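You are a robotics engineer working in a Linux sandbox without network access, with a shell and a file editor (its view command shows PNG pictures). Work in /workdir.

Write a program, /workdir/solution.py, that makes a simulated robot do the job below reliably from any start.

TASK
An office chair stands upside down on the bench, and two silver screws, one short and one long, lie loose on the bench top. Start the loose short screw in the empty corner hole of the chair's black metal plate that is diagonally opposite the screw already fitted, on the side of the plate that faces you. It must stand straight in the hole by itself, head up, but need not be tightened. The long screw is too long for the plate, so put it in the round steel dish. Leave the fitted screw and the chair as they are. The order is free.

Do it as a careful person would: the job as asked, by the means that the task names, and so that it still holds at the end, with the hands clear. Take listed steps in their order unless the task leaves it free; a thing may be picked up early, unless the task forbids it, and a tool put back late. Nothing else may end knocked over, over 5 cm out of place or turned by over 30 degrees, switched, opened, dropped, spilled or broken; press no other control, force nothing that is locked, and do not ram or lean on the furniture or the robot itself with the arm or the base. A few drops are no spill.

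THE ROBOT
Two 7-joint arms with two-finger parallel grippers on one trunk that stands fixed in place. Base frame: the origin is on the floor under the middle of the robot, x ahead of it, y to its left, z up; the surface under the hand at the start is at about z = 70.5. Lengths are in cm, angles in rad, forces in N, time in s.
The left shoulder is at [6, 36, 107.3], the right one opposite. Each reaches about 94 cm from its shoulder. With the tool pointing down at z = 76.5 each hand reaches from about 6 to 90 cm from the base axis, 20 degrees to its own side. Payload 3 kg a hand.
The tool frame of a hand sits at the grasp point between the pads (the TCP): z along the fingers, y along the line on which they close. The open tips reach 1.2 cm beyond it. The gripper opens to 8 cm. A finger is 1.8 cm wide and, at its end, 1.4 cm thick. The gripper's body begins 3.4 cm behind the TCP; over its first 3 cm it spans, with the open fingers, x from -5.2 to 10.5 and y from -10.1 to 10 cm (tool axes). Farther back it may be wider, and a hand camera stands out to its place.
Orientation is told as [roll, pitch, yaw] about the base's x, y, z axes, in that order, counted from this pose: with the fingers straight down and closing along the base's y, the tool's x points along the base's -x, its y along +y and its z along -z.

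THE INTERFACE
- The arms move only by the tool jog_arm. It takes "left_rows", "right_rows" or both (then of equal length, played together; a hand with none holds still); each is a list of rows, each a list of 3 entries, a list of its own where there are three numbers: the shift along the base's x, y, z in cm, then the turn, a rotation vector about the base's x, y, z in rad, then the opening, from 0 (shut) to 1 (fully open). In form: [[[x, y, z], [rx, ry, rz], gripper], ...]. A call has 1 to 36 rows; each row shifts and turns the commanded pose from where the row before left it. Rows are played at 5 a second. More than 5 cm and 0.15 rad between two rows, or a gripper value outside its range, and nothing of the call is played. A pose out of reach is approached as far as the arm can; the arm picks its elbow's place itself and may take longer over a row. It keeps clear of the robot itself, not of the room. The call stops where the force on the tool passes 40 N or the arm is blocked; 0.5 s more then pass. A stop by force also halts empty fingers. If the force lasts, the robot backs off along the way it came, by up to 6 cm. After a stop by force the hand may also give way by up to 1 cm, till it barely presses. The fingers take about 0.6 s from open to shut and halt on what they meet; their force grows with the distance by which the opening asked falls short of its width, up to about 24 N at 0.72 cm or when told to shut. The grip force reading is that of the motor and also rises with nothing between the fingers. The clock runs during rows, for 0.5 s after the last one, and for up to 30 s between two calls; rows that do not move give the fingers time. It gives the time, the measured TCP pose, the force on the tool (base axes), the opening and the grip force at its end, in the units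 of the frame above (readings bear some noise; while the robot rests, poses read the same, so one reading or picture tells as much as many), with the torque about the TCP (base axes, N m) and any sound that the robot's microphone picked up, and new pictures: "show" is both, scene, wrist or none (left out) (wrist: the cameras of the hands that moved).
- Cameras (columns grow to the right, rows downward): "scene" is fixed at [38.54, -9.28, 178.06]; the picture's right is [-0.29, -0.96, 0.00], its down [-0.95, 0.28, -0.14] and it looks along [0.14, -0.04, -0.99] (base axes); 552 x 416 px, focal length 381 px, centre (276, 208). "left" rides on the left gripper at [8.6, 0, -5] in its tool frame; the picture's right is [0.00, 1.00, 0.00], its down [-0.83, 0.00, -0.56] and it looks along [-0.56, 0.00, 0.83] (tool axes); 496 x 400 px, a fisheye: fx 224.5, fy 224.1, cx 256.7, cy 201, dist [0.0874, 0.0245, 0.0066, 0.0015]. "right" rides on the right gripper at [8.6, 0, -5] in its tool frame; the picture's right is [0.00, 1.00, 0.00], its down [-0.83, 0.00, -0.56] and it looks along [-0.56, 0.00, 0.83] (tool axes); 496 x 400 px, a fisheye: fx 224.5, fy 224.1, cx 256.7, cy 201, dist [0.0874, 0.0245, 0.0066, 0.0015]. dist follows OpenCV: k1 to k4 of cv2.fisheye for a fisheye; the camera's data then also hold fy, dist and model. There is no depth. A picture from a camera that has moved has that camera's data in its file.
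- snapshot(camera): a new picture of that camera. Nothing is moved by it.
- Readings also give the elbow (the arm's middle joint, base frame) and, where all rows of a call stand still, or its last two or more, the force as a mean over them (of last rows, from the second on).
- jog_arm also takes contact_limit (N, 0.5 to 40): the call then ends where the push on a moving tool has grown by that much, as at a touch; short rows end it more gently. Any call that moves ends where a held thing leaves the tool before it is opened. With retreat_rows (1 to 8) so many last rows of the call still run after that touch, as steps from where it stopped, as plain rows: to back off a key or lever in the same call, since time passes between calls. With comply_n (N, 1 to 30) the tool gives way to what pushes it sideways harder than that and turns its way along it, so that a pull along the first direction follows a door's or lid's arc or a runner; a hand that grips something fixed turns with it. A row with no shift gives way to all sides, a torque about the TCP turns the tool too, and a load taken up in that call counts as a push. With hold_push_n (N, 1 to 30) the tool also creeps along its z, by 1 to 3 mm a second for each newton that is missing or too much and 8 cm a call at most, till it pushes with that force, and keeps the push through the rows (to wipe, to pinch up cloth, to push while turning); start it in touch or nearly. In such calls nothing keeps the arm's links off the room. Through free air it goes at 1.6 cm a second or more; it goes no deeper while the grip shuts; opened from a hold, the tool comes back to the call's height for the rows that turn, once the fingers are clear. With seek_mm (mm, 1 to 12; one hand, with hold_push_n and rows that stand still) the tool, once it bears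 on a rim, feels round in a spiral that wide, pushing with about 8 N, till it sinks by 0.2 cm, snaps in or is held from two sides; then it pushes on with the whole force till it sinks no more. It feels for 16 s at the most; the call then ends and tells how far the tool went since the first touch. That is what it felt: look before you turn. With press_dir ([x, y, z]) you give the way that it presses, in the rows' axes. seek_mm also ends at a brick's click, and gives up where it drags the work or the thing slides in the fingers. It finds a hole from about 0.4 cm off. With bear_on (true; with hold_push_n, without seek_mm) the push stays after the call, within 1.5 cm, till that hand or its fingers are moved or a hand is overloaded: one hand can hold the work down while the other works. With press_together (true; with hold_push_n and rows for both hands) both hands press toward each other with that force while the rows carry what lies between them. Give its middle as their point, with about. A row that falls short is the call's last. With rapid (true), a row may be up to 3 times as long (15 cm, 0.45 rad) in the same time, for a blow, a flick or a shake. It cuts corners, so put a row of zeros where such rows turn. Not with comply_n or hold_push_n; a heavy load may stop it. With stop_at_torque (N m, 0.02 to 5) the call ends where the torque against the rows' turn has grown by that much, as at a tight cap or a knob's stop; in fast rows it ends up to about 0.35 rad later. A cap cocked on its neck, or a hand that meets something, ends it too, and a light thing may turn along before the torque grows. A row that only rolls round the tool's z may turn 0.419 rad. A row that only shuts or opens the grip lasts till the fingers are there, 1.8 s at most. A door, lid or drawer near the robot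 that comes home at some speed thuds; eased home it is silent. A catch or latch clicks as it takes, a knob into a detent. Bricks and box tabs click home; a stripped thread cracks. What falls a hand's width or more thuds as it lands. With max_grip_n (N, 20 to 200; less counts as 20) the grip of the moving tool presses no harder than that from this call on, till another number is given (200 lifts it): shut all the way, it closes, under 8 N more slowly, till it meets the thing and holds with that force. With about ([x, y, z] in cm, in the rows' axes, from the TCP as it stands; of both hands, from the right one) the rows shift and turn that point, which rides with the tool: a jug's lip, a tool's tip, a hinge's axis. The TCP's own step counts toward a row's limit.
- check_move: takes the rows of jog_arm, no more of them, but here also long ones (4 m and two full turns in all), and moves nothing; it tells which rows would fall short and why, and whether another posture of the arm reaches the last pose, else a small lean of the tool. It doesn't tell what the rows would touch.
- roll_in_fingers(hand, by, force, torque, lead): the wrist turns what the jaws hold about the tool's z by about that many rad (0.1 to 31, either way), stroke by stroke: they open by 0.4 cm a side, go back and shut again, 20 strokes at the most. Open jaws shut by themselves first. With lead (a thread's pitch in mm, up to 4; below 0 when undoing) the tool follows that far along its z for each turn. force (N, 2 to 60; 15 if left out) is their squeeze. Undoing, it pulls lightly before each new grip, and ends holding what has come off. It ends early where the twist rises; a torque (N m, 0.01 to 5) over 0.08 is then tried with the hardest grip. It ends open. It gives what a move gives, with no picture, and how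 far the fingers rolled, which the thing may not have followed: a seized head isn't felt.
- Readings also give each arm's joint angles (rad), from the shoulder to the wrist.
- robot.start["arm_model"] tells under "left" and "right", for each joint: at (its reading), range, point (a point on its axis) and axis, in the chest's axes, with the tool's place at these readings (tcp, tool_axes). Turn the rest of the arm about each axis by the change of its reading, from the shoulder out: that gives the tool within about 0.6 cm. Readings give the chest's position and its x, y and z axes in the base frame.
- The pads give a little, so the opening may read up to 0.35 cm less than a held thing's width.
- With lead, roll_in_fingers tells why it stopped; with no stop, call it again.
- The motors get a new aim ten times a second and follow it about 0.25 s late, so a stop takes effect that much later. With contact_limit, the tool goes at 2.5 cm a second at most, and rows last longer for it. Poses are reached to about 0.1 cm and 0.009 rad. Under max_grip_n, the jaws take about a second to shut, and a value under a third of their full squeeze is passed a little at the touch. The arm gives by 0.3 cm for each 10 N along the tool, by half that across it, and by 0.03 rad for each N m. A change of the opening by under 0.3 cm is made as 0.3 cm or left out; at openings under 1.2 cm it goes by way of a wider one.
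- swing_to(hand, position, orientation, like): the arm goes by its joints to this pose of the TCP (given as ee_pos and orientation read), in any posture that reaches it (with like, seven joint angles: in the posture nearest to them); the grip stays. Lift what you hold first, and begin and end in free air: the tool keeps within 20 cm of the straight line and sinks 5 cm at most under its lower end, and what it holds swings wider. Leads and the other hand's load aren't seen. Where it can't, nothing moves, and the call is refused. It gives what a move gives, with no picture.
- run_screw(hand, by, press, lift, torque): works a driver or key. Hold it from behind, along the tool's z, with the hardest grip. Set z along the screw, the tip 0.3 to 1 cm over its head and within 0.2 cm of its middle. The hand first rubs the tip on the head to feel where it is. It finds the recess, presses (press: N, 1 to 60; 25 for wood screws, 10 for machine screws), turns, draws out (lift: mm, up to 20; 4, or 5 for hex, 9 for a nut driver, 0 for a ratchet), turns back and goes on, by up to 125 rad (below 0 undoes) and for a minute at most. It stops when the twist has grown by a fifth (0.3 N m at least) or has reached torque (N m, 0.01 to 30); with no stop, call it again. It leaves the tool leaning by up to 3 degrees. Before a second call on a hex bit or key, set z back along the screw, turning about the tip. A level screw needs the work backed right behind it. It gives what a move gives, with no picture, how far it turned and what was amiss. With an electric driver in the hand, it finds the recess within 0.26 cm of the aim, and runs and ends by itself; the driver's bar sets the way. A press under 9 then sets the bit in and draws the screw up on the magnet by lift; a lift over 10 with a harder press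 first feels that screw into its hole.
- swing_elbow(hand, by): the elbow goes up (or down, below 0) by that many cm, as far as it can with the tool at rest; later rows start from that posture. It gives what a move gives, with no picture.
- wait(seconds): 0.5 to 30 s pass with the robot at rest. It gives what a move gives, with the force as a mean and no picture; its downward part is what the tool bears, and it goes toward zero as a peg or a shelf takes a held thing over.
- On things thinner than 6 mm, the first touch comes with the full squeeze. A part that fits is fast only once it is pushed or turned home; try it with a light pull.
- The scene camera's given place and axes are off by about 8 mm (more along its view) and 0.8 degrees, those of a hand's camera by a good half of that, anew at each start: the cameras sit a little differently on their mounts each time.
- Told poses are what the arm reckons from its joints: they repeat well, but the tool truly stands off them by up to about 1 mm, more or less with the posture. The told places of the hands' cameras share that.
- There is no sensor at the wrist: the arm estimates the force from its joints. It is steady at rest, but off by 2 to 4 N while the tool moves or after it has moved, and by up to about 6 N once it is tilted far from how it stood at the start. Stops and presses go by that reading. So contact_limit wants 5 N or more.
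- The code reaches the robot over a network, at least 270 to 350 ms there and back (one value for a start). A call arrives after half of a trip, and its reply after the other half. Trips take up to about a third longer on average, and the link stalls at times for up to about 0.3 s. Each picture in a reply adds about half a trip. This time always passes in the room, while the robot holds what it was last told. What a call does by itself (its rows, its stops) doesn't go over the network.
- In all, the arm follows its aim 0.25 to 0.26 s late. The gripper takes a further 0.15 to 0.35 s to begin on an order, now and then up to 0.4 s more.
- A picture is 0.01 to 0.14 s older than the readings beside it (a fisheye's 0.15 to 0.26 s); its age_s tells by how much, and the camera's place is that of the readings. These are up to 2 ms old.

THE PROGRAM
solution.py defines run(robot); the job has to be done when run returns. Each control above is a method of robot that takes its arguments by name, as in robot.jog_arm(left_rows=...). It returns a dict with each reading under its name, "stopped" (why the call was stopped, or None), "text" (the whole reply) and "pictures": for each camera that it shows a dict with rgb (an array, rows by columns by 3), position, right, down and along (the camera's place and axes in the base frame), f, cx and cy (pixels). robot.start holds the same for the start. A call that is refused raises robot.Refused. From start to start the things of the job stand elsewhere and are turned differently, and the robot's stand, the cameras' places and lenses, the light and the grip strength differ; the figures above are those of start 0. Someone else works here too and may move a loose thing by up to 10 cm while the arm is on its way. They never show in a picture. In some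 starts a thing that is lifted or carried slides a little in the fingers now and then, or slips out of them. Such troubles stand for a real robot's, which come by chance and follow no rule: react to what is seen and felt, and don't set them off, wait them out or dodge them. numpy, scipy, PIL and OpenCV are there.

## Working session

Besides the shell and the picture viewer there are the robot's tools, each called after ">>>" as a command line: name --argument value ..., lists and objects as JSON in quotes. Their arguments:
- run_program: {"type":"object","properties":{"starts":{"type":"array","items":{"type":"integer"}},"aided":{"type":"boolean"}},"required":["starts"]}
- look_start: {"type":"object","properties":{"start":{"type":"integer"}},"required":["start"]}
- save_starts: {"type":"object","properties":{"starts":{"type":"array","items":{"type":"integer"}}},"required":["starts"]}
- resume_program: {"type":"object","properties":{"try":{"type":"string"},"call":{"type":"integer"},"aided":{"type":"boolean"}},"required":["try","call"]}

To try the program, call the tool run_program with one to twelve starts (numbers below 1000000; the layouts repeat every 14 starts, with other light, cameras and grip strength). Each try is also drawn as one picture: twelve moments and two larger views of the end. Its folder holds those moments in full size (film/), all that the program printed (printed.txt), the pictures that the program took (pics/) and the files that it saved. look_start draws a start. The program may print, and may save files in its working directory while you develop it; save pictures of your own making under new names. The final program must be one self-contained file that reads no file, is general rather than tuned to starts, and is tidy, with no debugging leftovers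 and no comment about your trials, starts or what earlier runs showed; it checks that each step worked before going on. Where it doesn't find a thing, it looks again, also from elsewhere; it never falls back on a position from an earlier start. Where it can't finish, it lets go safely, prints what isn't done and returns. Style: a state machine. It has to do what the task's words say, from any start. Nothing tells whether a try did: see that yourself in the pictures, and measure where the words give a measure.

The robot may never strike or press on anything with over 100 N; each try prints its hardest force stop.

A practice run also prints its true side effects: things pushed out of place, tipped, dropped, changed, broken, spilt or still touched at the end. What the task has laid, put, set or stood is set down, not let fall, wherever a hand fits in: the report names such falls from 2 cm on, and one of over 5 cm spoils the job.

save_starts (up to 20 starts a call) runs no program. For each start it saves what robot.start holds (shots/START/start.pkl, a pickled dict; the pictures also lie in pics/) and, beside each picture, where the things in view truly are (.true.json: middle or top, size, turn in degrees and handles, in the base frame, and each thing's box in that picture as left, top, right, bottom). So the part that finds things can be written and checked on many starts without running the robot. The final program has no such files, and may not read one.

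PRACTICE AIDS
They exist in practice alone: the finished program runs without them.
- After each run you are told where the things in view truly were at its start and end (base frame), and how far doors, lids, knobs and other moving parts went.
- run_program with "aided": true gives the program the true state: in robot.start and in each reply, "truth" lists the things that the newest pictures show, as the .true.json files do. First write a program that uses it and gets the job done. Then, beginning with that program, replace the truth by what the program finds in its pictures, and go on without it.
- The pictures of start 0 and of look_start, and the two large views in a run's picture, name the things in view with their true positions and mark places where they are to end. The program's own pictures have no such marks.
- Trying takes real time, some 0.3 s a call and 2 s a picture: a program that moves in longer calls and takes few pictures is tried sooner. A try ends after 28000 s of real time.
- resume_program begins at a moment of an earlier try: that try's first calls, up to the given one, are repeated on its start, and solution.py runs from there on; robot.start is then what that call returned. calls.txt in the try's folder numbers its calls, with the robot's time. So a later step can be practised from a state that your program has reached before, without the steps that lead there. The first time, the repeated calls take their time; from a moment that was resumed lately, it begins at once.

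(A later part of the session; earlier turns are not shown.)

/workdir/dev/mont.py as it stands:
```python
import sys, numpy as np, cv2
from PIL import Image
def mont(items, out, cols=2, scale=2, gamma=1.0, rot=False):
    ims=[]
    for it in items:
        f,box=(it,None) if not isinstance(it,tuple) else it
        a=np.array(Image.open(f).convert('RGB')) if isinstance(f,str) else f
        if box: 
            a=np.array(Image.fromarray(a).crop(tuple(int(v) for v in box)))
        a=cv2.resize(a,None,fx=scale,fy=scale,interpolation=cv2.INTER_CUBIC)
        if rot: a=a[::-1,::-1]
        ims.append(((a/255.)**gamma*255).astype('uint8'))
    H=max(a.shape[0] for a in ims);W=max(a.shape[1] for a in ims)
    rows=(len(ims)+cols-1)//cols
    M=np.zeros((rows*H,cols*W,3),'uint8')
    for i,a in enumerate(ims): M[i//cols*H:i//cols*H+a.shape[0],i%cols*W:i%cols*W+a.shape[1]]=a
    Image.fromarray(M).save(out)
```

>>> run_program --starts '[0,1,2,3,4,5]' --aided true

```text
start 0: the program ran to its end; ended at 62 s after 18 calls; force stops 0; side effects: none; picture: runs/033_start0/film.png
truly, at the start (base frame, cm): short screw middle [53.9, 3.6, 71.0], turned -90.0 degrees; near right plate hole top [85.5, 1.1, 78.0], turned -90.0 degrees; long screw middle [53.5, 17.6, 71.0], turned -90.0 degrees; screw dish middle [36.5, -28.1, 71.8], turned 105.0 degrees; castor middle [63.0, 8.6, 116.7], turned -90.0 degrees; castor socket middle [85.7, -16.7, 113.5], turned to 0.0 degrees (shut 0.0, open 360.0); gas lift middle [92.9, 12.5, 106.1], slid to -0.0 (shut -10.0, open 0.0); stubby screwdriver middle [57.7, -35.9, 72.1], turned 87.0 degrees; five-star base middle [92.9, 12.5, 112.1], turned to -0.0 degrees (shut 0.0, open 360.0); tilt housing middle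 [93.1, 11.8, 84.0], turned to -0.0 degrees (shut 0.0, open 12.0); red screwdriver middle [88.8, 29.0, 80.0], turned -175.0 degrees; tilt mechanism middle [92.8, 13.1, 80.3], turned -78.0 degrees; tension knob middle [94.5, 5.2, 85.2], turned to 360.0 degrees (shut 0.0, open 1440.0); chair seat middle [94.4, 14.2, 74.5], turned -90.0 degrees; lint roller middle [68.5, -62.1, 73.1], turned -86.0 degrees
truly, at the end (base frame, cm): short screw middle [53.9, 3.6, 71.0], turned -90.0 degrees; near right plate hole top [85.5, 1.1, 78.0], turned -90.0 degrees; long screw middle [53.5, 17.6, 71.0], turned -90.0 degrees; screw dish middle [36.5, -28.1, 71.8], turned 105.0 degrees; chair seat middle [94.4, 14.2, 74.5], turned -90.0 degrees; tilt mechanism middle [92.8, 13.1, 80.3], turned -78.0 degrees; tilt housing middle [93.1, 11.8, 84.0], turned to -0.0 degrees (shut 0.0, open 12.0); stubby screwdriver middle [57.7, -35.9, 72.1], turned 87.0 degrees; tension knob middle [94.5, 5.2, 85.2], turned to 360.0 degrees (shut 0.0, open 1440.0)
truly, parts that move: castor socket turns from 0 (shut) to 360 (open) degrees: 0 at the start, 0 to 0 on the way, 0 at the end; gas lift slides from -100 (shut) to 0 (open) mm: -0 at the start, -0 to -0 on the way, -0 at the end; five-star base turns from 0 (shut) to 360 (open) degrees: -0 at the start, -0 to -0 on the way, -0 at the end; tilt housing turns from 0 (shut) to 12 (open) degrees: -0 at the start, -0 to -0 on the way, -0 at the end; tension knob turns from 0 (shut) to 1440 (open) degrees: 360 at the start, 360 to 360 on the way, 360 at the end; height lever turns from 0 (shut) to 12 (open) degrees: -0 at the start, -0 to -0 on the way, -0 at the end

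start 1: the program ran to its end; ended at 61 s after 18 calls; force stops 0; side effects: none; picture: runs/033_start1/film.png
truly, at the start (base frame, cm): short screw middle [48.9, 3.6, 71.0], turned -90.0 degrees; near right plate hole top [80.5, 1.1, 78.0], turned -90.0 degrees; long screw middle [48.5, 17.6, 71.0], turned -90.0 degrees; screw dish middle [33.6, -27.8, 71.8], turned -72.0 degrees; castor socket middle [80.7, -16.7, 113.5], turned to 0.0 degrees (shut 0.0, open 360.0); castor middle [58.0, 8.6, 116.7], turned -90.0 degrees; gas lift middle [87.9, 12.5, 106.1], slid to -0.0 (shut -10.0, open 0.0); five-star base middle [87.9, 12.5, 112.1], turned to -0.0 degrees (shut 0.0, open 360.0); stubby screwdriver middle [52.7, -35.9, 72.1], turned 87.0 degrees; tilt housing middle [88.1, 11.8, 84.0], turned to -0.0 degrees (shut 0.0, open 12.0); tension knob middle [89.5, 5.2, 85.2], turned to 360.0 degrees (shut 0.0, open 1440.0); tilt mechanism middle [87.8, 13.1, 80.3], turned -78.0 degrees
truly, at the end (base frame, cm): short screw middle [48.9, 3.6, 71.0], turned -90.0 degrees; near right plate hole top [80.5, 1.1, 78.0], turned -90.0 degrees; long screw middle [48.5, 17.6, 71.0], turned -90.0 degrees; screw dish middle [33.6, -27.8, 71.8], turned -72.0 degrees; chair seat middle [89.4, 14.2, 74.5], turned -90.0 degrees; tilt mechanism middle [87.8, 13.1, 80.3], turned -78.0 degrees; tilt housing middle [88.1, 11.8, 84.0], turned to -0.0 degrees (shut 0.0, open 12.0); stubby screwdriver middle [52.7, -35.9, 72.1], turned 87.0 degrees; tension knob middle [89.5, 5.2, 85.2], turned to 360.0 degrees (shut 0.0, open 1440.0)
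truly, parts that move: castor socket turns from 0 (shut) to 360 (open) degrees: 0 at the start, 0 to 0 on the way, 0 at the end; gas lift slides from -100 (shut) to 0 (open) mm: -0 at the start, -0 to -0 on the way, -0 at the end; five-star base turns from 0 (shut) to 360 (open) degrees: -0 at the start, -0 to -0 on the way, -0 at the end; tilt housing turns from 0 (shut) to 12 (open) degrees: -0 at the start, -0 to -0 on the way, -0 at the end; tension knob turns from 0 (shut) to 1440 (open) degrees: 360 at the start, 360 to 360 on the way, 360 at the end; height lever turns from 0 (shut) to 12 (open) degrees: -0 at the start, -0 to -0 on the way, -0 at the end

start 2: the program ran to its end; ended at 59 s after 18 calls; force stops 0; side effects: none; picture: runs/033_start2/film.png
truly, at the start (base frame, cm): short screw middle [48.9, -6.4, 71.0], turned -90.0 degrees; near right plate hole top [80.4, -8.9, 78.0], turned -90.0 degrees; long screw middle [48.5, 7.6, 71.0], turned -90.0 degrees; screw dish middle [35.4, -20.5, 71.8], turned 140.0 degrees; castor middle [58.0, -1.4, 116.7], turned -90.0 degrees; stubby screwdriver middle [52.7, -45.9, 72.1], turned 87.0 degrees; gas lift middle [87.9, 2.5, 106.1], slid to -0.0 (shut -10.0, open 0.0); five-star base middle [87.9, 2.5, 112.1], turned to -0.0 degrees (shut 0.0, open 360.0)
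truly, at the end (base frame, cm): short screw middle [48.9, -6.4, 71.0], turned -90.0 degrees; near right plate hole top [80.4, -8.9, 78.0], turned -90.0 degrees; long screw middle [48.5, 7.6, 71.0], turned -90.0 degrees; screw dish middle [35.4, -20.5, 71.8], turned 140.0 degrees; chair seat middle [89.4, 4.2, 74.5], turned -90.0 degrees; tilt mechanism middle [87.8, 3.1, 80.3], turned -78.0 degrees; tilt housing middle [88.1, 1.8, 84.0], turned to -0.0 degrees (shut 0.0, open 12.0); stubby screwdriver middle [52.7, -45.9, 72.1], turned 87.0 degrees; tension knob middle [89.5, -4.8, 85.2], turned to 360.0 degrees (shut 0.0, open 1440.0)
truly, parts that move: gas lift slides from -100 (shut) to 0 (open) mm: -0 at the start, -0 to -0 on the way, -0 at the end; five-star base turns from 0 (shut) to 360 (open) degrees: -0 at the start, -0 to -0 on the way, -0 at the end; tension knob turns from 0 (shut) to 1440 (open) degrees: 360 at the start, 360 to 360 on the way, 360 at the end; tilt housing turns from 0 (shut) to 12 (open) degrees: -0 at the start, -0 to -0 on the way, -0 at the end; height lever turns from 0 (shut) to 12 (open) degrees: -0 at the start, -0 to -0 on the way, -0 at the end

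start 3: the program ran to its end; ended at 62 s after 18 calls; force stops 0; side effects: none; picture: runs/033_start3/film.png
truly, at the start (base frame, cm): short screw middle [53.9, 3.6, 71.0], turned -90.0 degrees; near right plate hole top [85.5, 1.1, 78.0], turned -90.0 degrees; long screw middle [53.5, 17.6, 71.0], turned -90.0 degrees; screw dish middle [42.0, -29.6, 71.8], turned -150.0 degrees; castor middle [63.0, 8.6, 116.7], turned -90.0 degrees; stubby screwdriver middle [57.7, -35.9, 72.1], turned 87.0 degrees; castor socket middle [85.7, -16.7, 113.5], turned to 0.0 degrees (shut 0.0, open 360.0); gas lift middle [92.9, 12.5, 106.1], slid to -0.0 (shut -10.0, open 0.0); five-star base middle [92.9, 12.5, 112.1], turned to -0.0 degrees (shut 0.0, open 360.0); lint roller middle [68.5, -62.1, 73.1], turned -86.0 degrees
truly, at the end (base frame, cm): short screw middle [53.9, 3.6, 71.0], turned -90.0 degrees; near right plate hole top [85.5, 1.1, 78.0], turned -90.0 degrees; long screw middle [53.5, 17.6, 71.0], turned -90.0 degrees; screw dish middle [42.0, -29.6, 71.8], turned -150.0 degrees; chair seat middle [94.4, 14.2, 74.5], turned -90.0 degrees; tilt mechanism middle [92.8, 13.1, 80.3], turned -78.0 degrees; tilt housing middle [93.1, 11.8, 84.0], turned to -0.0 degrees (shut 0.0, open 12.0); stubby screwdriver middle [57.7, -35.9, 72.1], turned 87.0 degrees; tension knob middle [94.5, 5.2, 85.2], turned to 360.0 degrees (shut 0.0, open 1440.0)
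truly, parts that move: castor socket turns from 0 (shut) to 360 (open) degrees: 0 at the start, 0 to 0 on the way, 0 at the end; gas lift slides from -100 (shut) to 0 (open) mm: -0 at the start, -0 to -0 on the way, -0 at the end; five-star base turns from 0 (shut) to 360 (open) degrees: -0 at the start, -0 to -0 on the way, -0 at the end; tension knob turns from 0 (shut) to 1440 (open) degrees: 360 at the start, 360 to 360 on the way, 360 at the end; tilt housing turns from 0 (shut) to 12 (open) degrees: -0 at the start, -0 to -0 on the way, -0 at the end; height lever turns from 0 (shut) to 12 (open) degrees: -0 at the start, -0 to -0 on the way, -0 at the end

start 4: the program ran to its end; ended at 62 s after 18 calls; force stops 0; side effects: none; picture: runs/033_start4/film.png
truly, at the start (base frame, cm): short screw middle [53.9, -6.4, 71.0], turned -90.0 degrees; near right plate hole top [85.4, -8.9, 78.0], turned -90.0 degrees; long screw middle [53.5, 7.6, 71.0], turned -90.0 degrees; screw dish middle [38.8, -27.3, 71.8], turned 58.0 degrees; castor middle [63.0, -1.4, 116.7], turned -90.0 degrees; stubby screwdriver middle [57.7, -45.9, 72.1], turned 87.0 degrees; castor socket middle [85.7, -26.7, 113.5], turned to 0.0 degrees (shut 0.0, open 360.0)
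truly, at the end (base frame, cm): short screw middle [53.9, -6.4, 71.0], turned -90.0 degrees; near right plate hole top [85.4, -8.9, 78.0], turned -90.0 degrees; long screw middle [53.5, 7.6, 71.0], turned -90.0 degrees; screw dish middle [38.8, -27.3, 71.8], turned 58.0 degrees; chair seat middle [94.4, 4.2, 74.5], turned -90.0 degrees; tilt mechanism middle [92.8, 3.1, 80.3], turned -78.0 degrees; tilt housing middle [93.1, 1.8, 84.0], turned to -0.0 degrees (shut 0.0, open 12.0); stubby screwdriver middle [57.7, -45.9, 72.1], turned 87.0 degrees; tension knob middle [94.5, -4.8, 85.2], turned to 360.0 degrees (shut 0.0, open 1440.0)
truly, parts that move: castor socket turns from 0 (shut) to 360 (open) degrees: 0 at the start, 0 to 0 on the way, 0 at the end; tension knob turns from 0 (shut) to 1440 (open) degrees: 360 at the start, 360 to 360 on the way, 360 at the end; tilt housing turns from 0 (shut) to 12 (open) degrees: -0 at the start, -0 to -0 on the way, -0 at the end; gas lift slides from -100 (shut) to 0 (open) mm: -0 at the start, -0 to -0 on the way, -0 at the end; five-star base turns from 0 (shut) to 360 (open) degrees: -0 at the start, -0 to -0 on the way, -0 at the end; height lever turns from 0 (shut) to 12 (open) degrees: -0 at the start, -0 to -0 on the way, -0 at the end

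start 5: the program ran to its end; ended at 63 s after 18 calls; force stops 0; side effects: none; picture: runs/033_start5/film.png
truly, at the start (base frame, cm): short screw middle [48.9, 8.6, 71.0], turned -90.0 degrees; near right plate hole top [80.5, 6.1, 78.0], turned -90.0 degrees; long screw middle [48.5, 22.6, 71.0], turned -90.0 degrees; screw dish middle [38.8, -26.8, 71.8], turned 44.0 degrees; castor middle [58.0, 13.6, 116.7], turned -90.0 degrees; castor socket middle [80.7, -11.7, 113.5], turned to 0.0 degrees (shut 0.0, open 360.0); gas lift middle [87.9, 17.5, 106.1], slid to -0.0 (shut -10.0, open 0.0); five-star base middle [87.9, 17.5, 112.1], turned to -0.0 degrees (shut 0.0, open 360.0); stubby screwdriver middle [52.7, -30.9, 72.1], turned 87.0 degrees; tilt housing middle [88.1, 16.8, 84.0], turned to -0.0 degrees (shut 0.0, open 12.0); red screwdriver middle [83.8, 34.0, 80.0], turned -175.0 degrees; tilt mechanism middle [87.8, 18.1, 80.3], turned -78.0 degrees; tension knob middle [89.5, 10.2, 85.2], turned to 360.0 degrees (shut 0.0, open 1440.0); chair seat middle [89.4, 19.2, 74.5], turned -90.0 degrees; height lever middle [96.9, 21.9, 84.5], turned to -0.0 degrees (shut 0.0, open 12.0)
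truly, at the end (base frame, cm): short screw middle [48.9, 8.6, 71.0], turned -90.0 degrees; near right plate hole top [80.5, 6.1, 78.0], turned -90.0 degrees; long screw middle [48.5, 22.6, 71.0], turned -90.0 degrees; screw dish middle [38.8, -26.8, 71.8], turned 44.0 degrees; chair seat middle [89.4, 19.2, 74.5], turned -90.0 degrees; tilt mechanism middle [87.8, 18.1, 80.3], turned -78.0 degrees; tilt housing middle [88.1, 16.8, 84.0], turned to -0.0 degrees (shut 0.0, open 12.0); stubby screwdriver middle [52.7, -30.9, 72.1], turned 87.0 degrees; tension knob middle [89.5, 10.2, 85.2], turned to 360.0 degrees (shut 0.0, open 1440.0)
truly, parts that move: castor socket turns from 0 (shut) to 360 (open) degrees: 0 at the start, 0 to 0 on the way, 0 at the end; gas lift slides from -100 (shut) to 0 (open) mm: -0 at the start, -0 to -0 on the way, -0 at the end; five-star base turns from 0 (shut) to 360 (open) degrees: -0 at the start, -0 to -0 on the way, -0 at the end; tilt housing turns from 0 (shut) to 12 (open) degrees: -0 at the start, -0 to -0 on the way, -0 at the end; tension knob turns from 0 (shut) to 1440 (open) degrees: 360 at the start, 360 to 360 on the way, 360 at the end; height lever turns from 0 (shut) to 12 (open) degrees: -0 at the start, -0 to -0 on the way, -0 at the end
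```

```bash
cd /workdir; cat > dev/data.py <<'EOF'
import sys; sys.path.insert(0,'/workdir/dev')
from lib import *
from mont import mont
import glob
def load(run):
    L=pickle.load(open(f'/workdir/runs/{run}/log.pkl','rb')); d={}
    for tag,r in L:
        if r.get('pictures'): d.setdefault(tag,[]).append(r)
    return d
EOF
python3 - <<'EOF'
import sys; sys.path.insert(0,'dev')
from data import *
d=load('033_start1')
ims=[d['cal'][0]['pictures']['right']['rgb'],d['survey'][0]['pictures']['right']['rgb']]+[d[k][0]['pictures']['right']['rgb'] for k in ('chair','chair2','B0','B1','B2','T0','T1','T2','S0','S1')]
mont(ims,'pics/m.png',cols=4,scale=1,gamma=0.7)
EOF
cut -c1-200 runs/033_start0/out.txt
```

```text
chair right at [ 51.97 -16.    94.03] err [-0.03  0.    0.03] rerr 0.005 F [-0.4, -2.2, -0.7] w 7.96 q [0.175, -0.009, 0.239, 2.553, 0.089, 0.342, -0.185] 
chair2 right at [69.5  -7.86 89.95] err [ 0.    0.04 -0.05] rerr 0.009 F [-1.2, -1.8, -1.3] w 7.96 q [0.262, 0.569, 0.168, 1.78, -0.112, 0.62, -0.045] 
B0 right at [81.48 -0.95 87.  ] err [-0.02 -0.05  0.  ] rerr 0.008 F [0.7, -1.1, 0.1] w 7.96 q [0.346, 0.998, 0.129, 1.171, -0.131, 0.604, 0.003] 
B1 right at [85.03  0.64 84.95] err [ 0.03  0.04 -0.05] rerr 0.003 F [-0.5, -2.4, -0.7] w 7.96 q [0.244, 1.215, 0.321, 0.915, -0.115, 0.557, -0.417] 
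B2 right at [84.8   1.08 85.04] err [ 0.   -0.02  0.04] rerr 0.002 F [-0.6, -1.8, -0.1] w 7.96 q [0.536, 1.192, -0.148, 0.913, -0.134, 0.564, 0.52] 
back right at [ 63.45 -10.92  87.93] err [-0.05 -0.02 -0.07] rerr 0.007 F [-1.0, -0.3, -1.1] w 7.96 q [0.298, 0.483, 0.117, 1.927, -0.075, 0.731, -0.066] 
turn right at [ 63.5  -10.9   87.04] err [0.   0.   0.04] rerr 0.006 F [-2.4, -0.7, 0.3] w 7.96 q [0.044, 0.536, 0.389, 1.915, -0.297, 0.745, -1.494] 
turn right at [65.42 -6.94 86.98] err [-0.08 -0.04 -0.02] rerr 0.006 F [0.1, -1.3, 1.0] w 7.96 q [0.272, 0.529, 0.166, 1.983, -1.119, 0.356, -1.639] 
T0 right at [77.58  0.08 85.94] err [ 0.08 -0.02 -0.06] rerr 0.004 F [-1.2, -1.6, 0.3] w 7.96 q [0.353, 0.89, 0.131, 1.431, -1.168, 0.384, -1.726] 
T1 right at [82.52  1.18 81.47] err [ 0.02  0.08 -0.03] rerr 0.006 F [0.7, -1.4, -0.2] w 7.96 q [0.396, 1.148, 0.068, 1.1, -1.204, 0.368, -1.695] 
T2 right at [84.51  1.08 81.24] err [ 0.01 -0.02  0.04] rerr 0.007 F [0.9, -1.8, -0.4] w 7.96 q [0.424, 1.236, 0.047, 0.949, -1.176, 0.454, -1.663] 
back right at [65.52 -6.9  86.97] err [ 0.02  0.   -0.03] rerr 0.013 F [0.0, -0.5, -0.9] w 7.96 q [0.311, 0.525, 0.12, 1.984, -1.133, 0.333, -1.623] 
S0 right at [52.84  3.61 79.  ] err [-0.06  0.01  0.  ] rerr 0.01 F [-0.2, -1.4, -0.1] w 3.24 q [0.634, 0.641, 0.143, 1.955, -1.054, 0.677, -0.97] 
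S1 right at [52.72  4.23 74.04] err [ 0.02 -0.07  0.04] rerr 0.01 F [-0.4, -0.2, -1.1] w 3.24 q [0.831, 0.803, 0.028, 1.845, -1.267, 0.845, -0.686] 
```

View /workdir/pics/m.png

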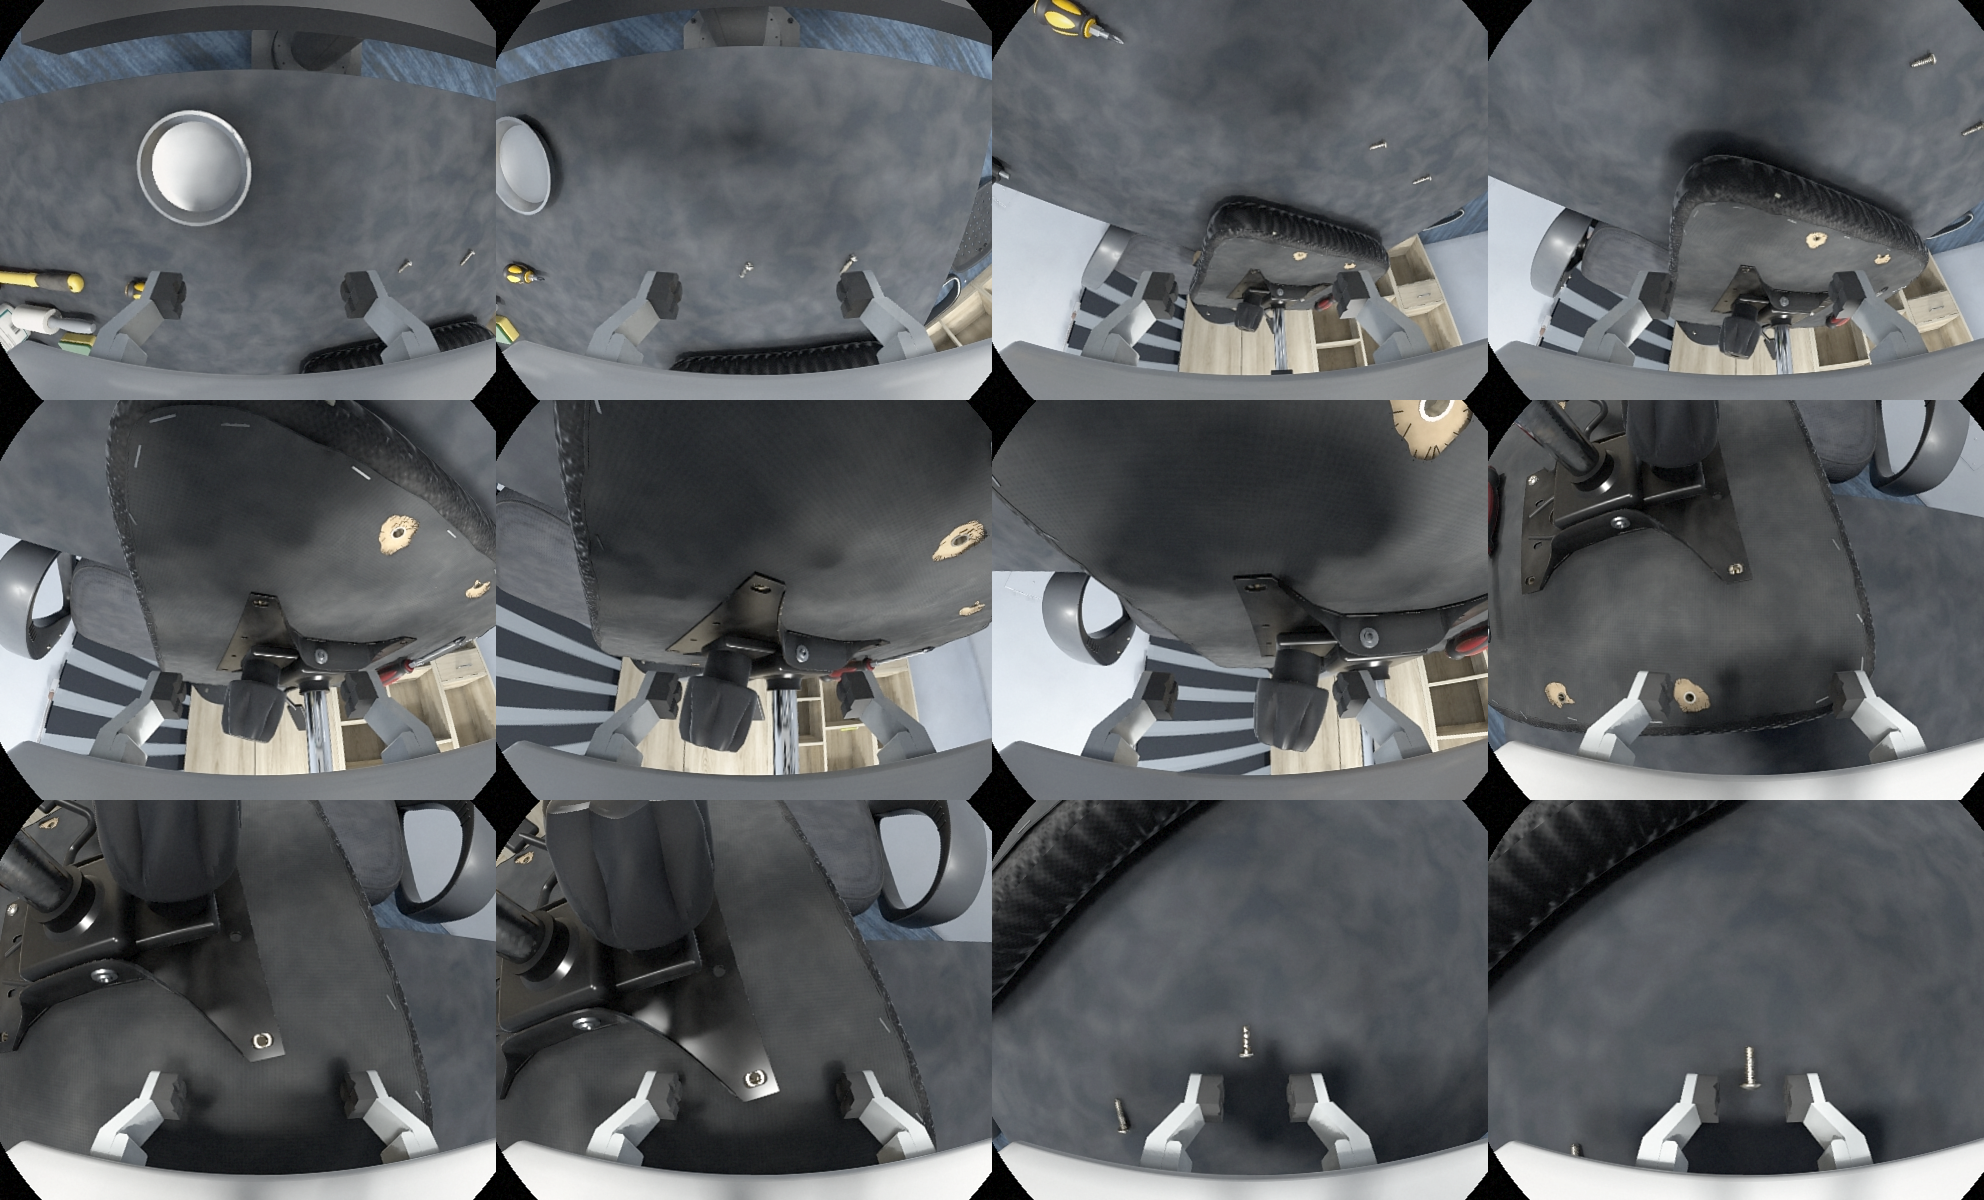

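```bash
cd /workdir; ls . dev runs | head -120; cat dev/lib.py
```

```text
.:
dev
pics
runs
shots
solution.py
start0

dev:
data.py
exp1.py
exp10.py
exp11.py
exp12.py
exp13.py
exp14.py
exp15.py
exp16.py
exp17.py
exp18.py
exp2.py
exp3.py
exp4.py
exp5.py
exp6.py
exp7.py
exp8.py
exp9.py
ik1.py
lib.py
mont.py
reach.py

runs:
002_start0
003_start0
004_start0
005_start0
006_start0
007_start0
008_start0
009_start0
010_start0
011_start0
012_start0
013_start2
014_start2
015_start2
016_start2
017_start2
018_start2
019_start2
020_start2
021_start2
022_start2
023_start2
024_start2
025_start2
026_start2
027_start2
028_start2
029_start0
030_start0
031_start0
032_start0
033_start0
033_start1
033_start2
033_start3
033_start4
033_start5
import numpy as np, cv2, pickle, time
from scipy.spatial.transform import Rotation as Rot
np.set_printoptions(precision=3, suppress=True, linewidth=160)
DOWN = np.diag([-1., 1., -1.])
def unit(v):
    v = np.asarray(v, float); return v / np.linalg.norm(v)
def rotv(v): return Rot.from_rotvec(np.asarray(v, float)).as_matrix()
def logr(R): return Rot.from_matrix(R).as_rotvec()
def rpy2R(o): return Rot.from_euler('xyz', o).as_matrix() @ DOWN
def R2rpy(R): return Rot.from_matrix(R @ DOWN).as_euler('xyz')
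def Rz(a): return rotv([0, 0, a])
def Ry(a): return rotv([0, a, 0])
def Rx(a): return rotv([a, 0, 0])
def frame_zx(z, x):
    z = unit(z); x = unit(np.asarray(x, float) - z * (z @ x)); return np.column_stack([x, np.cross(z, x), z])
D = np.radians
class Bot:
    def __init__(s, robot):
        s.r = robot; s.last = robot.start; s.grip = {h: robot.start[h + '_width'] / 8 for h in ('left', 'right')}; s.log = []
        for h in s.grip: s.grip[h] = min(1, max(0, s.grip[h]))
    def pose(s, h): return np.array(s.last[h + '_ee_pos']), rpy2R(s.last[h + '_orientation'])
    def rows(s, h, p, R, step=4.5, turn=0.14, n=None, g=None):
        p0, R0 = s.pose(h)
        d = np.asarray(p, float) - p0; w = logr(R @ R0.T) if R is not None else np.zeros(3)
        n = n or max(1, int(np.ceil(max(np.linalg.norm(d) / step, np.linalg.norm(w) / turn))))
        if g is not None: s.grip[h] = g
        return [[list(d / n), list(w / n), s.grip[h]]] * n
    def keep(s, r, tag=''):
        s.last = r
        s.log.append((tag, {k: v for k, v in r.items()}))
        return r
    def go(s, h, p, R=None, g=None, step=4.5, turn=0.14, still=0, tag='', **kw):
        rows = s.rows(h, p, R, step, turn, g=g) + [[[0, 0, 0], [0, 0, 0], s.grip[h]]] * still
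        while rows:
            k2 = dict(kw)
            if len(rows) > 36: k2.pop('show', None)
            r = s.keep(s.r.jog_arm(**{h + '_rows': rows[:36]}, **k2), tag); rows = rows[36:]
            if r['stopped']: break
        q, Q = s.pose(h)
        print(tag, h, 'at', q, 'err', np.round(q - p, 2), 'rerr', np.round(np.linalg.norm(logr(Q @ R.T)), 3) if R is not None else '', 'F', r[h + '_wrist_force'], 'w', r[h + '_width'], 'q', r[h + '_joint angles'], r['stopped'] or '')
        return r
    def hand(s, h, g, n=4, tag='', **kw):
        s.grip[h] = g
        r = s.keep(s.r.jog_arm(**{h + '_rows': [[[0, 0, 0], [0, 0, 0], g]] * n}, **kw), tag)
        print(tag, h, 'width', r[h + '_width'], 'gf', r[h + '_grasp_force'], r['stopped'] or '')
        return r
    def swing(s, h, p, R, like=None, tag=''):
        kw = {'like': list(map(float, like))} if like is not None else {}
        r = s.keep(s.r.swing_to(hand=h, position=list(map(float, p)), orientation=list(map(float, R2rpy(R))), **kw), tag)
        print(tag, 'swing', h, r[h + '_ee_pos'], r[h + '_joint angles'], r['stopped'] or '')
        return r
    def snap(s, cam, tag=''):
        r = s.r.snapshot(camera=cam)
        m = dict(s.last); m.update(r); s.log.append((tag, m))
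        return r
    def save(s, name='log.pkl'):
        pickle.dump([('start', s.r.start)] + s.log, open(name, 'wb'))
def truth(r):
    t = r.get('truth')
    if isinstance(t, dict) and 'things' in t: t = t['things']
    return {x['name']: x for x in t} if t else {}
def lean(yaw, pitch):
    """Tool turned by yaw; pitch>0 puts the camera side low, pitch<0 puts it on top."""
    return Rz(yaw) @ Ry(-pitch) @ DOWN
class Cam:
    def __init__(s, pic):
        s.pos = np.array(pic['position'], float)
        R = np.column_stack([pic['right'], pic['down'], pic['along']]).astype(float)
        u, _, v = np.linalg.svd(R); s.R = u @ v
        s.f = np.array([pic['f'], pic.get('fy', pic['f'])]); s.c = np.array([pic['cx'], pic['cy']])
        s.k = np.array(pic['dist']) if pic.get('model') == 'fisheye' else None
        s.rgb = pic.get('rgb')
    def bend(s, t):
        t2 = t * t; k = s.k
        return t * (1 + t2 * (k[0] + t2 * (k[1] + t2 * (k[2] + t2 * k[3]))))
    def proj(s, P):
        q = (np.asarray(P, float) - s.pos) @ s.R
        if s.k is None: return q[..., :2] / q[..., 2:] * s.f + s.c
        r = np.maximum(np.linalg.norm(q[..., :2], axis=-1, keepdims=True), 1e-9)
        return q[..., :2] / r * s.bend(np.arctan2(r, q[..., 2:])) * s.f + s.c
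    def ray(s, uv):
        m = (np.asarray(uv, float) - s.c) / s.f
        if s.k is None: d = np.concatenate([m, np.ones_like(m[..., :1])], -1)
        else:
            r = np.maximum(np.linalg.norm(m, axis=-1, keepdims=True), 1e-9)
            T = np.linspace(0, 1.6, 800); t = np.interp(r, s.bend(T), T)
            d = np.concatenate([m / r * np.sin(t), np.cos(t)], -1)
        d = d @ s.R.T
        return d / np.linalg.norm(d, axis=-1, keepdims=True)
    def on_z(s, uv, z):
        d = s.ray(uv); return s.pos + d * ((z - s.pos[2]) / d[..., 2:])
class Arm:
    def __init__(s, start, h):
        m = start['arm_model'][h]; o = np.array(start['chest position']); A = np.array(start['chest axes']).T
        s.at = np.array(m['at']); s.lo, s.hi = np.array(m['range']).T
        s.pt = np.array(m['point']) @ A.T + o; s.ax = np.array([unit(A @ a) for a in m['axis']])
        s.tcp = A @ m['tcp'] + o; u, _, v = np.linalg.svd(A @ np.array(m['tool_axes']).T); s.R = u @ v
    def fk(s, q):
        R = np.eye(3); t = np.zeros(3); P = []; A = []
        for i in range(7):
            p = R @ s.pt[i] + t; a = R @ s.ax[i]; P.append(p); A.append(a)
            Q = cv2.Rodrigues(a * (q[i] - s.at[i]))[0]; R = Q @ R; t = Q @ (t - p) + p
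        return R @ s.tcp + t, R @ s.R, np.array(P), np.array(A)
    def ik(s, p, R, q, margin=0.05, n=60):
        q = np.clip(np.array(q, float), s.lo + margin, s.hi - margin)
        for _ in range(n):
            t, Q, P, A = s.fk(q)
            e = np.r_[(p - t) / 30, cv2.Rodrigues(R @ Q.T)[0].ravel()]
            if np.linalg.norm(e) < 1e-3: return q
            J = np.vstack([np.cross(A, t - P).T / 30, A.T])
            dq = J.T @ np.linalg.solve(J @ J.T + 0.002 * np.eye(6), e)
            q = np.clip(q + dq * min(1, 0.4 / np.abs(dq).max()), s.lo + margin, s.hi - margin)
        return None
def tru(r, tag=''):
    t = r.get('truth'); t = t['things'] if isinstance(t, dict) else t
    for x in t or []:
        if x['name'] == 'short screw' and x['centre'][0] < 92: print('   TRUTH', tag, x)
def settle(b, h, p, R, tol=0.04, n=4, tag=''):
    for i in range(n):
        q, Q = b.pose(h)
        if np.linalg.norm(q - p) < tol: break
        b.keep(b.r.jog_arm(**{h + '_rows': b.rows(h, p, R) + [[[0, 0, 0], [0, 0, 0], b.grip[h]]]}))
    q, Q = b.pose(h); print(tag, 'settled', i, q - p, logr(Q @ R.T))
def the_screw(r):
    t = r.get('truth'); t = t['things'] if isinstance(t, dict) else t
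    for x in t or []:
        if x['name'] == 'short screw' and x['centre'][0] < 92 and x['centre'][1] < 20: return x
def resumed(robot, grip):
    b = Bot.__new__(Bot); b.r = robot; b.log = []; b.grip = grip
    b.last = robot.wait(seconds=0.5); return b
def vernier(b, p, R, n=10, seed=0):
    from scipy.optimize import least_squares
    rng = np.random.default_rng(seed); obs = []
    for i in range(n):
        a = 2 * np.pi * i / n; w = np.array([np.cos(a), np.sin(a), 0]) * rng.uniform(0.12, 0.2)
        r = b.keep(b.r.jog_arm(right_rows=b.rows('right', p + rng.uniform(-.3, .3, 3), rotv(w) @ R) + [[[0, 0, 0], [0, 0, 0], b.grip['right']]], show='wrist'), 'vernier')
        s = the_screw(r)
        if s: obs.append((*b.pose('right'), np.array(s['centre']), s['tilt']))
    C = np.array([Q.T @ (c - q) for q, Q, c, t in obs]); c = C.mean(0)
    ax = lambda v: rotv([v[0], v[1], 0]) @ [0, 0, -1]
    f = least_squares(lambda v: [np.degrees(np.arccos(-(Q @ R.T @ ax(v))[2])) - t for q, Q, _, t in obs], [0, 0])
    s = R.T @ ax(f.x)
    print('vernier centre', c, C.std(0), 'axis', s, 'theta', np.degrees(np.arctan2(-s[0], s[2])), 'side', np.degrees(np.arcsin(s[1])), 'res', f.fun)
    return c, s
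def upright(R, s):
    v = R @ s; w = np.cross(v, [0, 0, -1]); return rotv(w / max(np.linalg.norm(w), 1e-9) * np.arcsin(np.linalg.norm(w))) @ R
def brief(r):
    s = the_screw(r); return s and (s['centre'], s['yaw'], s['tilt'], s['foot_top_z'], [k for k in s if k not in ('name', 'centre', 'size', 'yaw', 'tilt', 'foot_top_z')])
def turn_about(b, pivot_tool, ang, dz=0, step=0.06, **kw):
    p, R = b.pose('right'); n = max(1, int(np.ceil(abs(ang) / step)))
    rows = [[[0, 0, dz / n], [0, 0, ang / n], b.grip['right']]] * n + [[[0, 0, 0], [0, 0, 0], b.grip['right']]]
    r = b.keep(b.r.jog_arm(right_rows=rows, about=list(R @ pivot_tool), **kw), 'turn')
    p, R = b.pose('right')
    print('TURN', round(np.degrees(ang)), 'az', round(np.degrees(np.arctan2(R[1, 2], R[0, 2])), 1), 'pivot', p + R @ pivot_tool, 'F', r['right_wrist_force'], r['right_ft_torque'], 'q', r['right_joint angles'], brief(r) if r.get('pictures') else '', r['stopped'], r.get('sound'))
    return r
def aided_insert(b, T, az=20, nv=8):
    S = np.array(T['short screw']['centre']); H = np.array(T['near right plate hole']['top'])
    b.go('left', [40, 40, 92], DOWN, tag='L')
    b.go('right', [48, -20, 84], DOWN, tag='R', g=0.4)
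    yaw = D(-31); head = S - 0.95 * np.array([np.cos(yaw), np.sin(yaw), 0]); head[2] = 71.15
    R = lean(yaw, D(30)); g = np.array([0.3, 0, 0.92]); p = head - R @ g
    b.go('right', S + [-3, -3, 7], lean(yaw, 0), tag='R')
    b.go('right', p + [0, 0, 3], R, tag='R')
    b.go('right', p, R, tag='R', step=1, still=1); settle(b, 'right', p, R)
    b.hand('right', 0, 6)
    b.go('right', p + [0, 0, 4], R, tag='lift', step=1)
    b.go('right', [46, -18, 84], lean(0, 0), tag='R')
    b.go('right', [46, -18, 84], lean(D(90), 0), tag='R')
    b.go('right', [46, -18, 84], lean(D(180), D(-20)), tag='R')
    R = lean(D(180 + az), D(-49))
    b.go('right', H + [-22, -6, 8], R, tag='R')
    b.go('right', H + [-2.5, -1, 6.5], R, tag='R')
    c, s = vernier(b, H + [-2.5, -1, 6.5], R, nv)
    R = upright(R, s); tip = c + 1.3 * s
    H = H + [0.03, 0.02, 0.5]; p = H - R @ tip
    for off in ([0, 0], [.07, 0], [-.07, 0], [0, .07], [0, -.07], [.07, .07], [-.07, .07], [.07, -.07], [-.07, -.07]):
        q = p + [off[0], off[1], 0]
        b.go('right', q + [0, 0, 0.6], R, still=1); settle(b, 'right', q + [0, 0, 0.45], R)
        r = b.go('right', q - [0, 0, 0.6], R, still=2, step=0.1, contact_limit=5, show='wrist')
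        t, Q = b.pose('right'); e = t + Q @ tip - H; print('PECK', off, 'tip', e, brief(r))
        if e[2] < -0.3: return c, s, t + Q @ tip
def quiet(f, *a, **k):
    import io, contextlib
    with contextlib.redirect_stdout(io.StringIO()): return f(*a, **k)
def still(b, n=2, **kw):
    return b.keep(b.r.jog_arm(right_rows=[[[0, 0, 0], [0, 0, 0], b.grip['right']]] * n, **kw))
def pull_test(b, up=0.25):
    p, R = b.pose('right'); f0 = np.array(still(b, 3)['right_wrist_force'])
    g = b.grip['right']
    r = b.keep(b.r.jog_arm(right_rows=[[[0, 0, up / 3], [0, 0, 0], g]] * 3 + [[[0, 0, 0], [0, 0, 0], g]] * 3, show='wrist'))
    q, _ = b.pose('right'); f1 = np.array(r['right_wrist_force'])
    print('PULL dz %.2f' % (q[2] - p[2]), 'F', f0, '->', f1, brief(r))
    b.keep(b.r.jog_arm(right_rows=[[[0, 0, -up / 3], [0, 0, 0], g]] * 3 + [[[0, 0, 0], [0, 0, 0], g]]))
    return f1[2] - f0[2]
def pull_test(b, up=0.2):
    p, R = b.pose('right'); g = b.grip['right']; F = []
    for i in range(8):
        r = b.keep(b.r.jog_arm(right_rows=[[[0, 0, up], [0, 0, 0], g]] + [[[0, 0, 0], [0, 0, 0], g]] * 3))
        q, _ = b.pose('right'); F.append((round(float(q[2] - p[2]), 2), r['right_wrist_force'][2]))
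        if q[2] - p[2] > 0.17 or F[-1][1] < -6: break
    print('PULL', F, brief(b.snap('right')))
    b.keep(b.r.jog_arm(right_rows=[[[0, 0, -(q[2] - p[2]) / 3], [0, 0, 0], g]] * 3 + [[[0, 0, 0], [0, 0, 0], g]]))
    return F[-1][1]
def aided_pick_B(b, T, L=45, g=(-0.33, 0, 0.92)):
    S = np.array(T['short screw']['centre'])
    quiet(b.go, 'left', [40, 40, 92], DOWN)
    yaw = D(-31); head = S - 0.95 * np.array([np.cos(yaw), np.sin(yaw), 0]); head[2] = 71.15
    R = lean(yaw + np.pi, D(-L)); p = head - R @ np.array(g)
    quiet(b.go, 'right', [48, -20, 88], lean(D(70), 0), g=0.4)
    quiet(b.go, 'right', p + [0, 0, 8], lean(yaw + np.pi, 0))
    b.go('right', p + [0, 0, 3], R, tag='R', show='wrist', still=1)
    b.go('right', p, R, tag='R', step=1, still=1, contact_limit=8); settle(b, 'right', p, R)
    b.snap('right')
    b.hand('right', 0, 6, show='wrist')
    b.go('right', p + [0, 0, 6], R, tag='lift', step=1, show='wrist', still=1)
def upright0(R, s):
    R = upright(R, s); y = R[:, 1]; return Rz(np.pi / 2 - np.arctan2(y[1], y[0])) @ R
def hang(R0, az, dl=0): return Rz(D(az)) @ Rx(D(dl)) @ R0
SH = np.array([6., -36, 107.29])
def stretch(p, R):
    v = SH - (p - 20.7 * R[:, 2]); a = v @ R[:, 2]; return np.hypot(a, np.linalg.norm(v - a * R[:, 2]) - 8.8)
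def need_roll(head, g, R0, az, lim=71.4):
    a0 = np.degrees(np.arctan2(head[1] - SH[1], head[0] - SH[0])); sg = 1 if az < a0 else -1
    for d in np.arange(0, 16, 0.25):
        R = hang(R0, az, sg * d)
        if stretch(head - R @ g, R) < lim: break
    return sg * d
def arc_rows(R, poses, grip):
    rows = []
    for Q in poses: rows.append([[0, 0, 0], list(logr(Q @ R.T)), grip]); R = Q
    return rows
def arc(b, head, g, R0, a1, a2, step=7, lim=71.4, **kw):
    n = max(1, int(np.ceil(abs(a2 - a1) / step))); A = np.linspace(a1, a2, n + 1)
    P = [hang(R0, a, need_roll(head, g, R0, a, lim)) for a in A]
    rows = arc_rows(P[0], P[1:], 0) + [[[0, 0, 0], [0, 0, 0], 0]]
    p, R = b.pose('right')
    r = b.keep(b.r.jog_arm(right_rows=rows, about=list(R @ g), show='wrist', **kw))
    p, R = b.pose('right')
    print('ARC %.0f dl %.1f' % (a2, need_roll(head, g, R0, a2, lim)), 'head err', np.round(p + R @ g - head, 2), 'rerr', np.round(np.degrees(logr(R @ P[-1].T)), 1), 'F', r['right_wrist_force'], 'q', np.round(r['right_joint angles'], 2), brief(r), r['stopped'] or '')
    return r
def arc2(b, head, g, R0, a2, gain=0.8, lim=71.4, show='wrist', **kw):
    p, R = b.pose('right'); Q = hang(R0, a2, need_roll(head, g, R0, a2, lim))
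    w = logr(Q @ R.T); n = max(1, int(np.ceil(np.linalg.norm(w) / 0.13))); d = (head - p - R @ g) * gain
    if 'hold_push_n' in kw: d[2] = 0
    rows = [[list(d / n), list(w / n), 0]] * n + [[[0, 0, 0], [0, 0, 0], 0]]
    r = b.keep(b.r.jog_arm(right_rows=rows, about=list(R @ g), show=show, **kw))
    p, R = b.pose('right')
    print('ARC %.0f dl %.1f' % (a2, need_roll(head, g, R0, a2, lim)), 'err', np.round(p + R @ g - head, 2), np.round(np.degrees(logr(R @ Q.T)), 1), 'F', r['right_wrist_force'], 'q4', r['right_joint angles'][3], brief(r)[:4] if show != 'none' and brief(r) else '', r['stopped'] or '')
    return r
```

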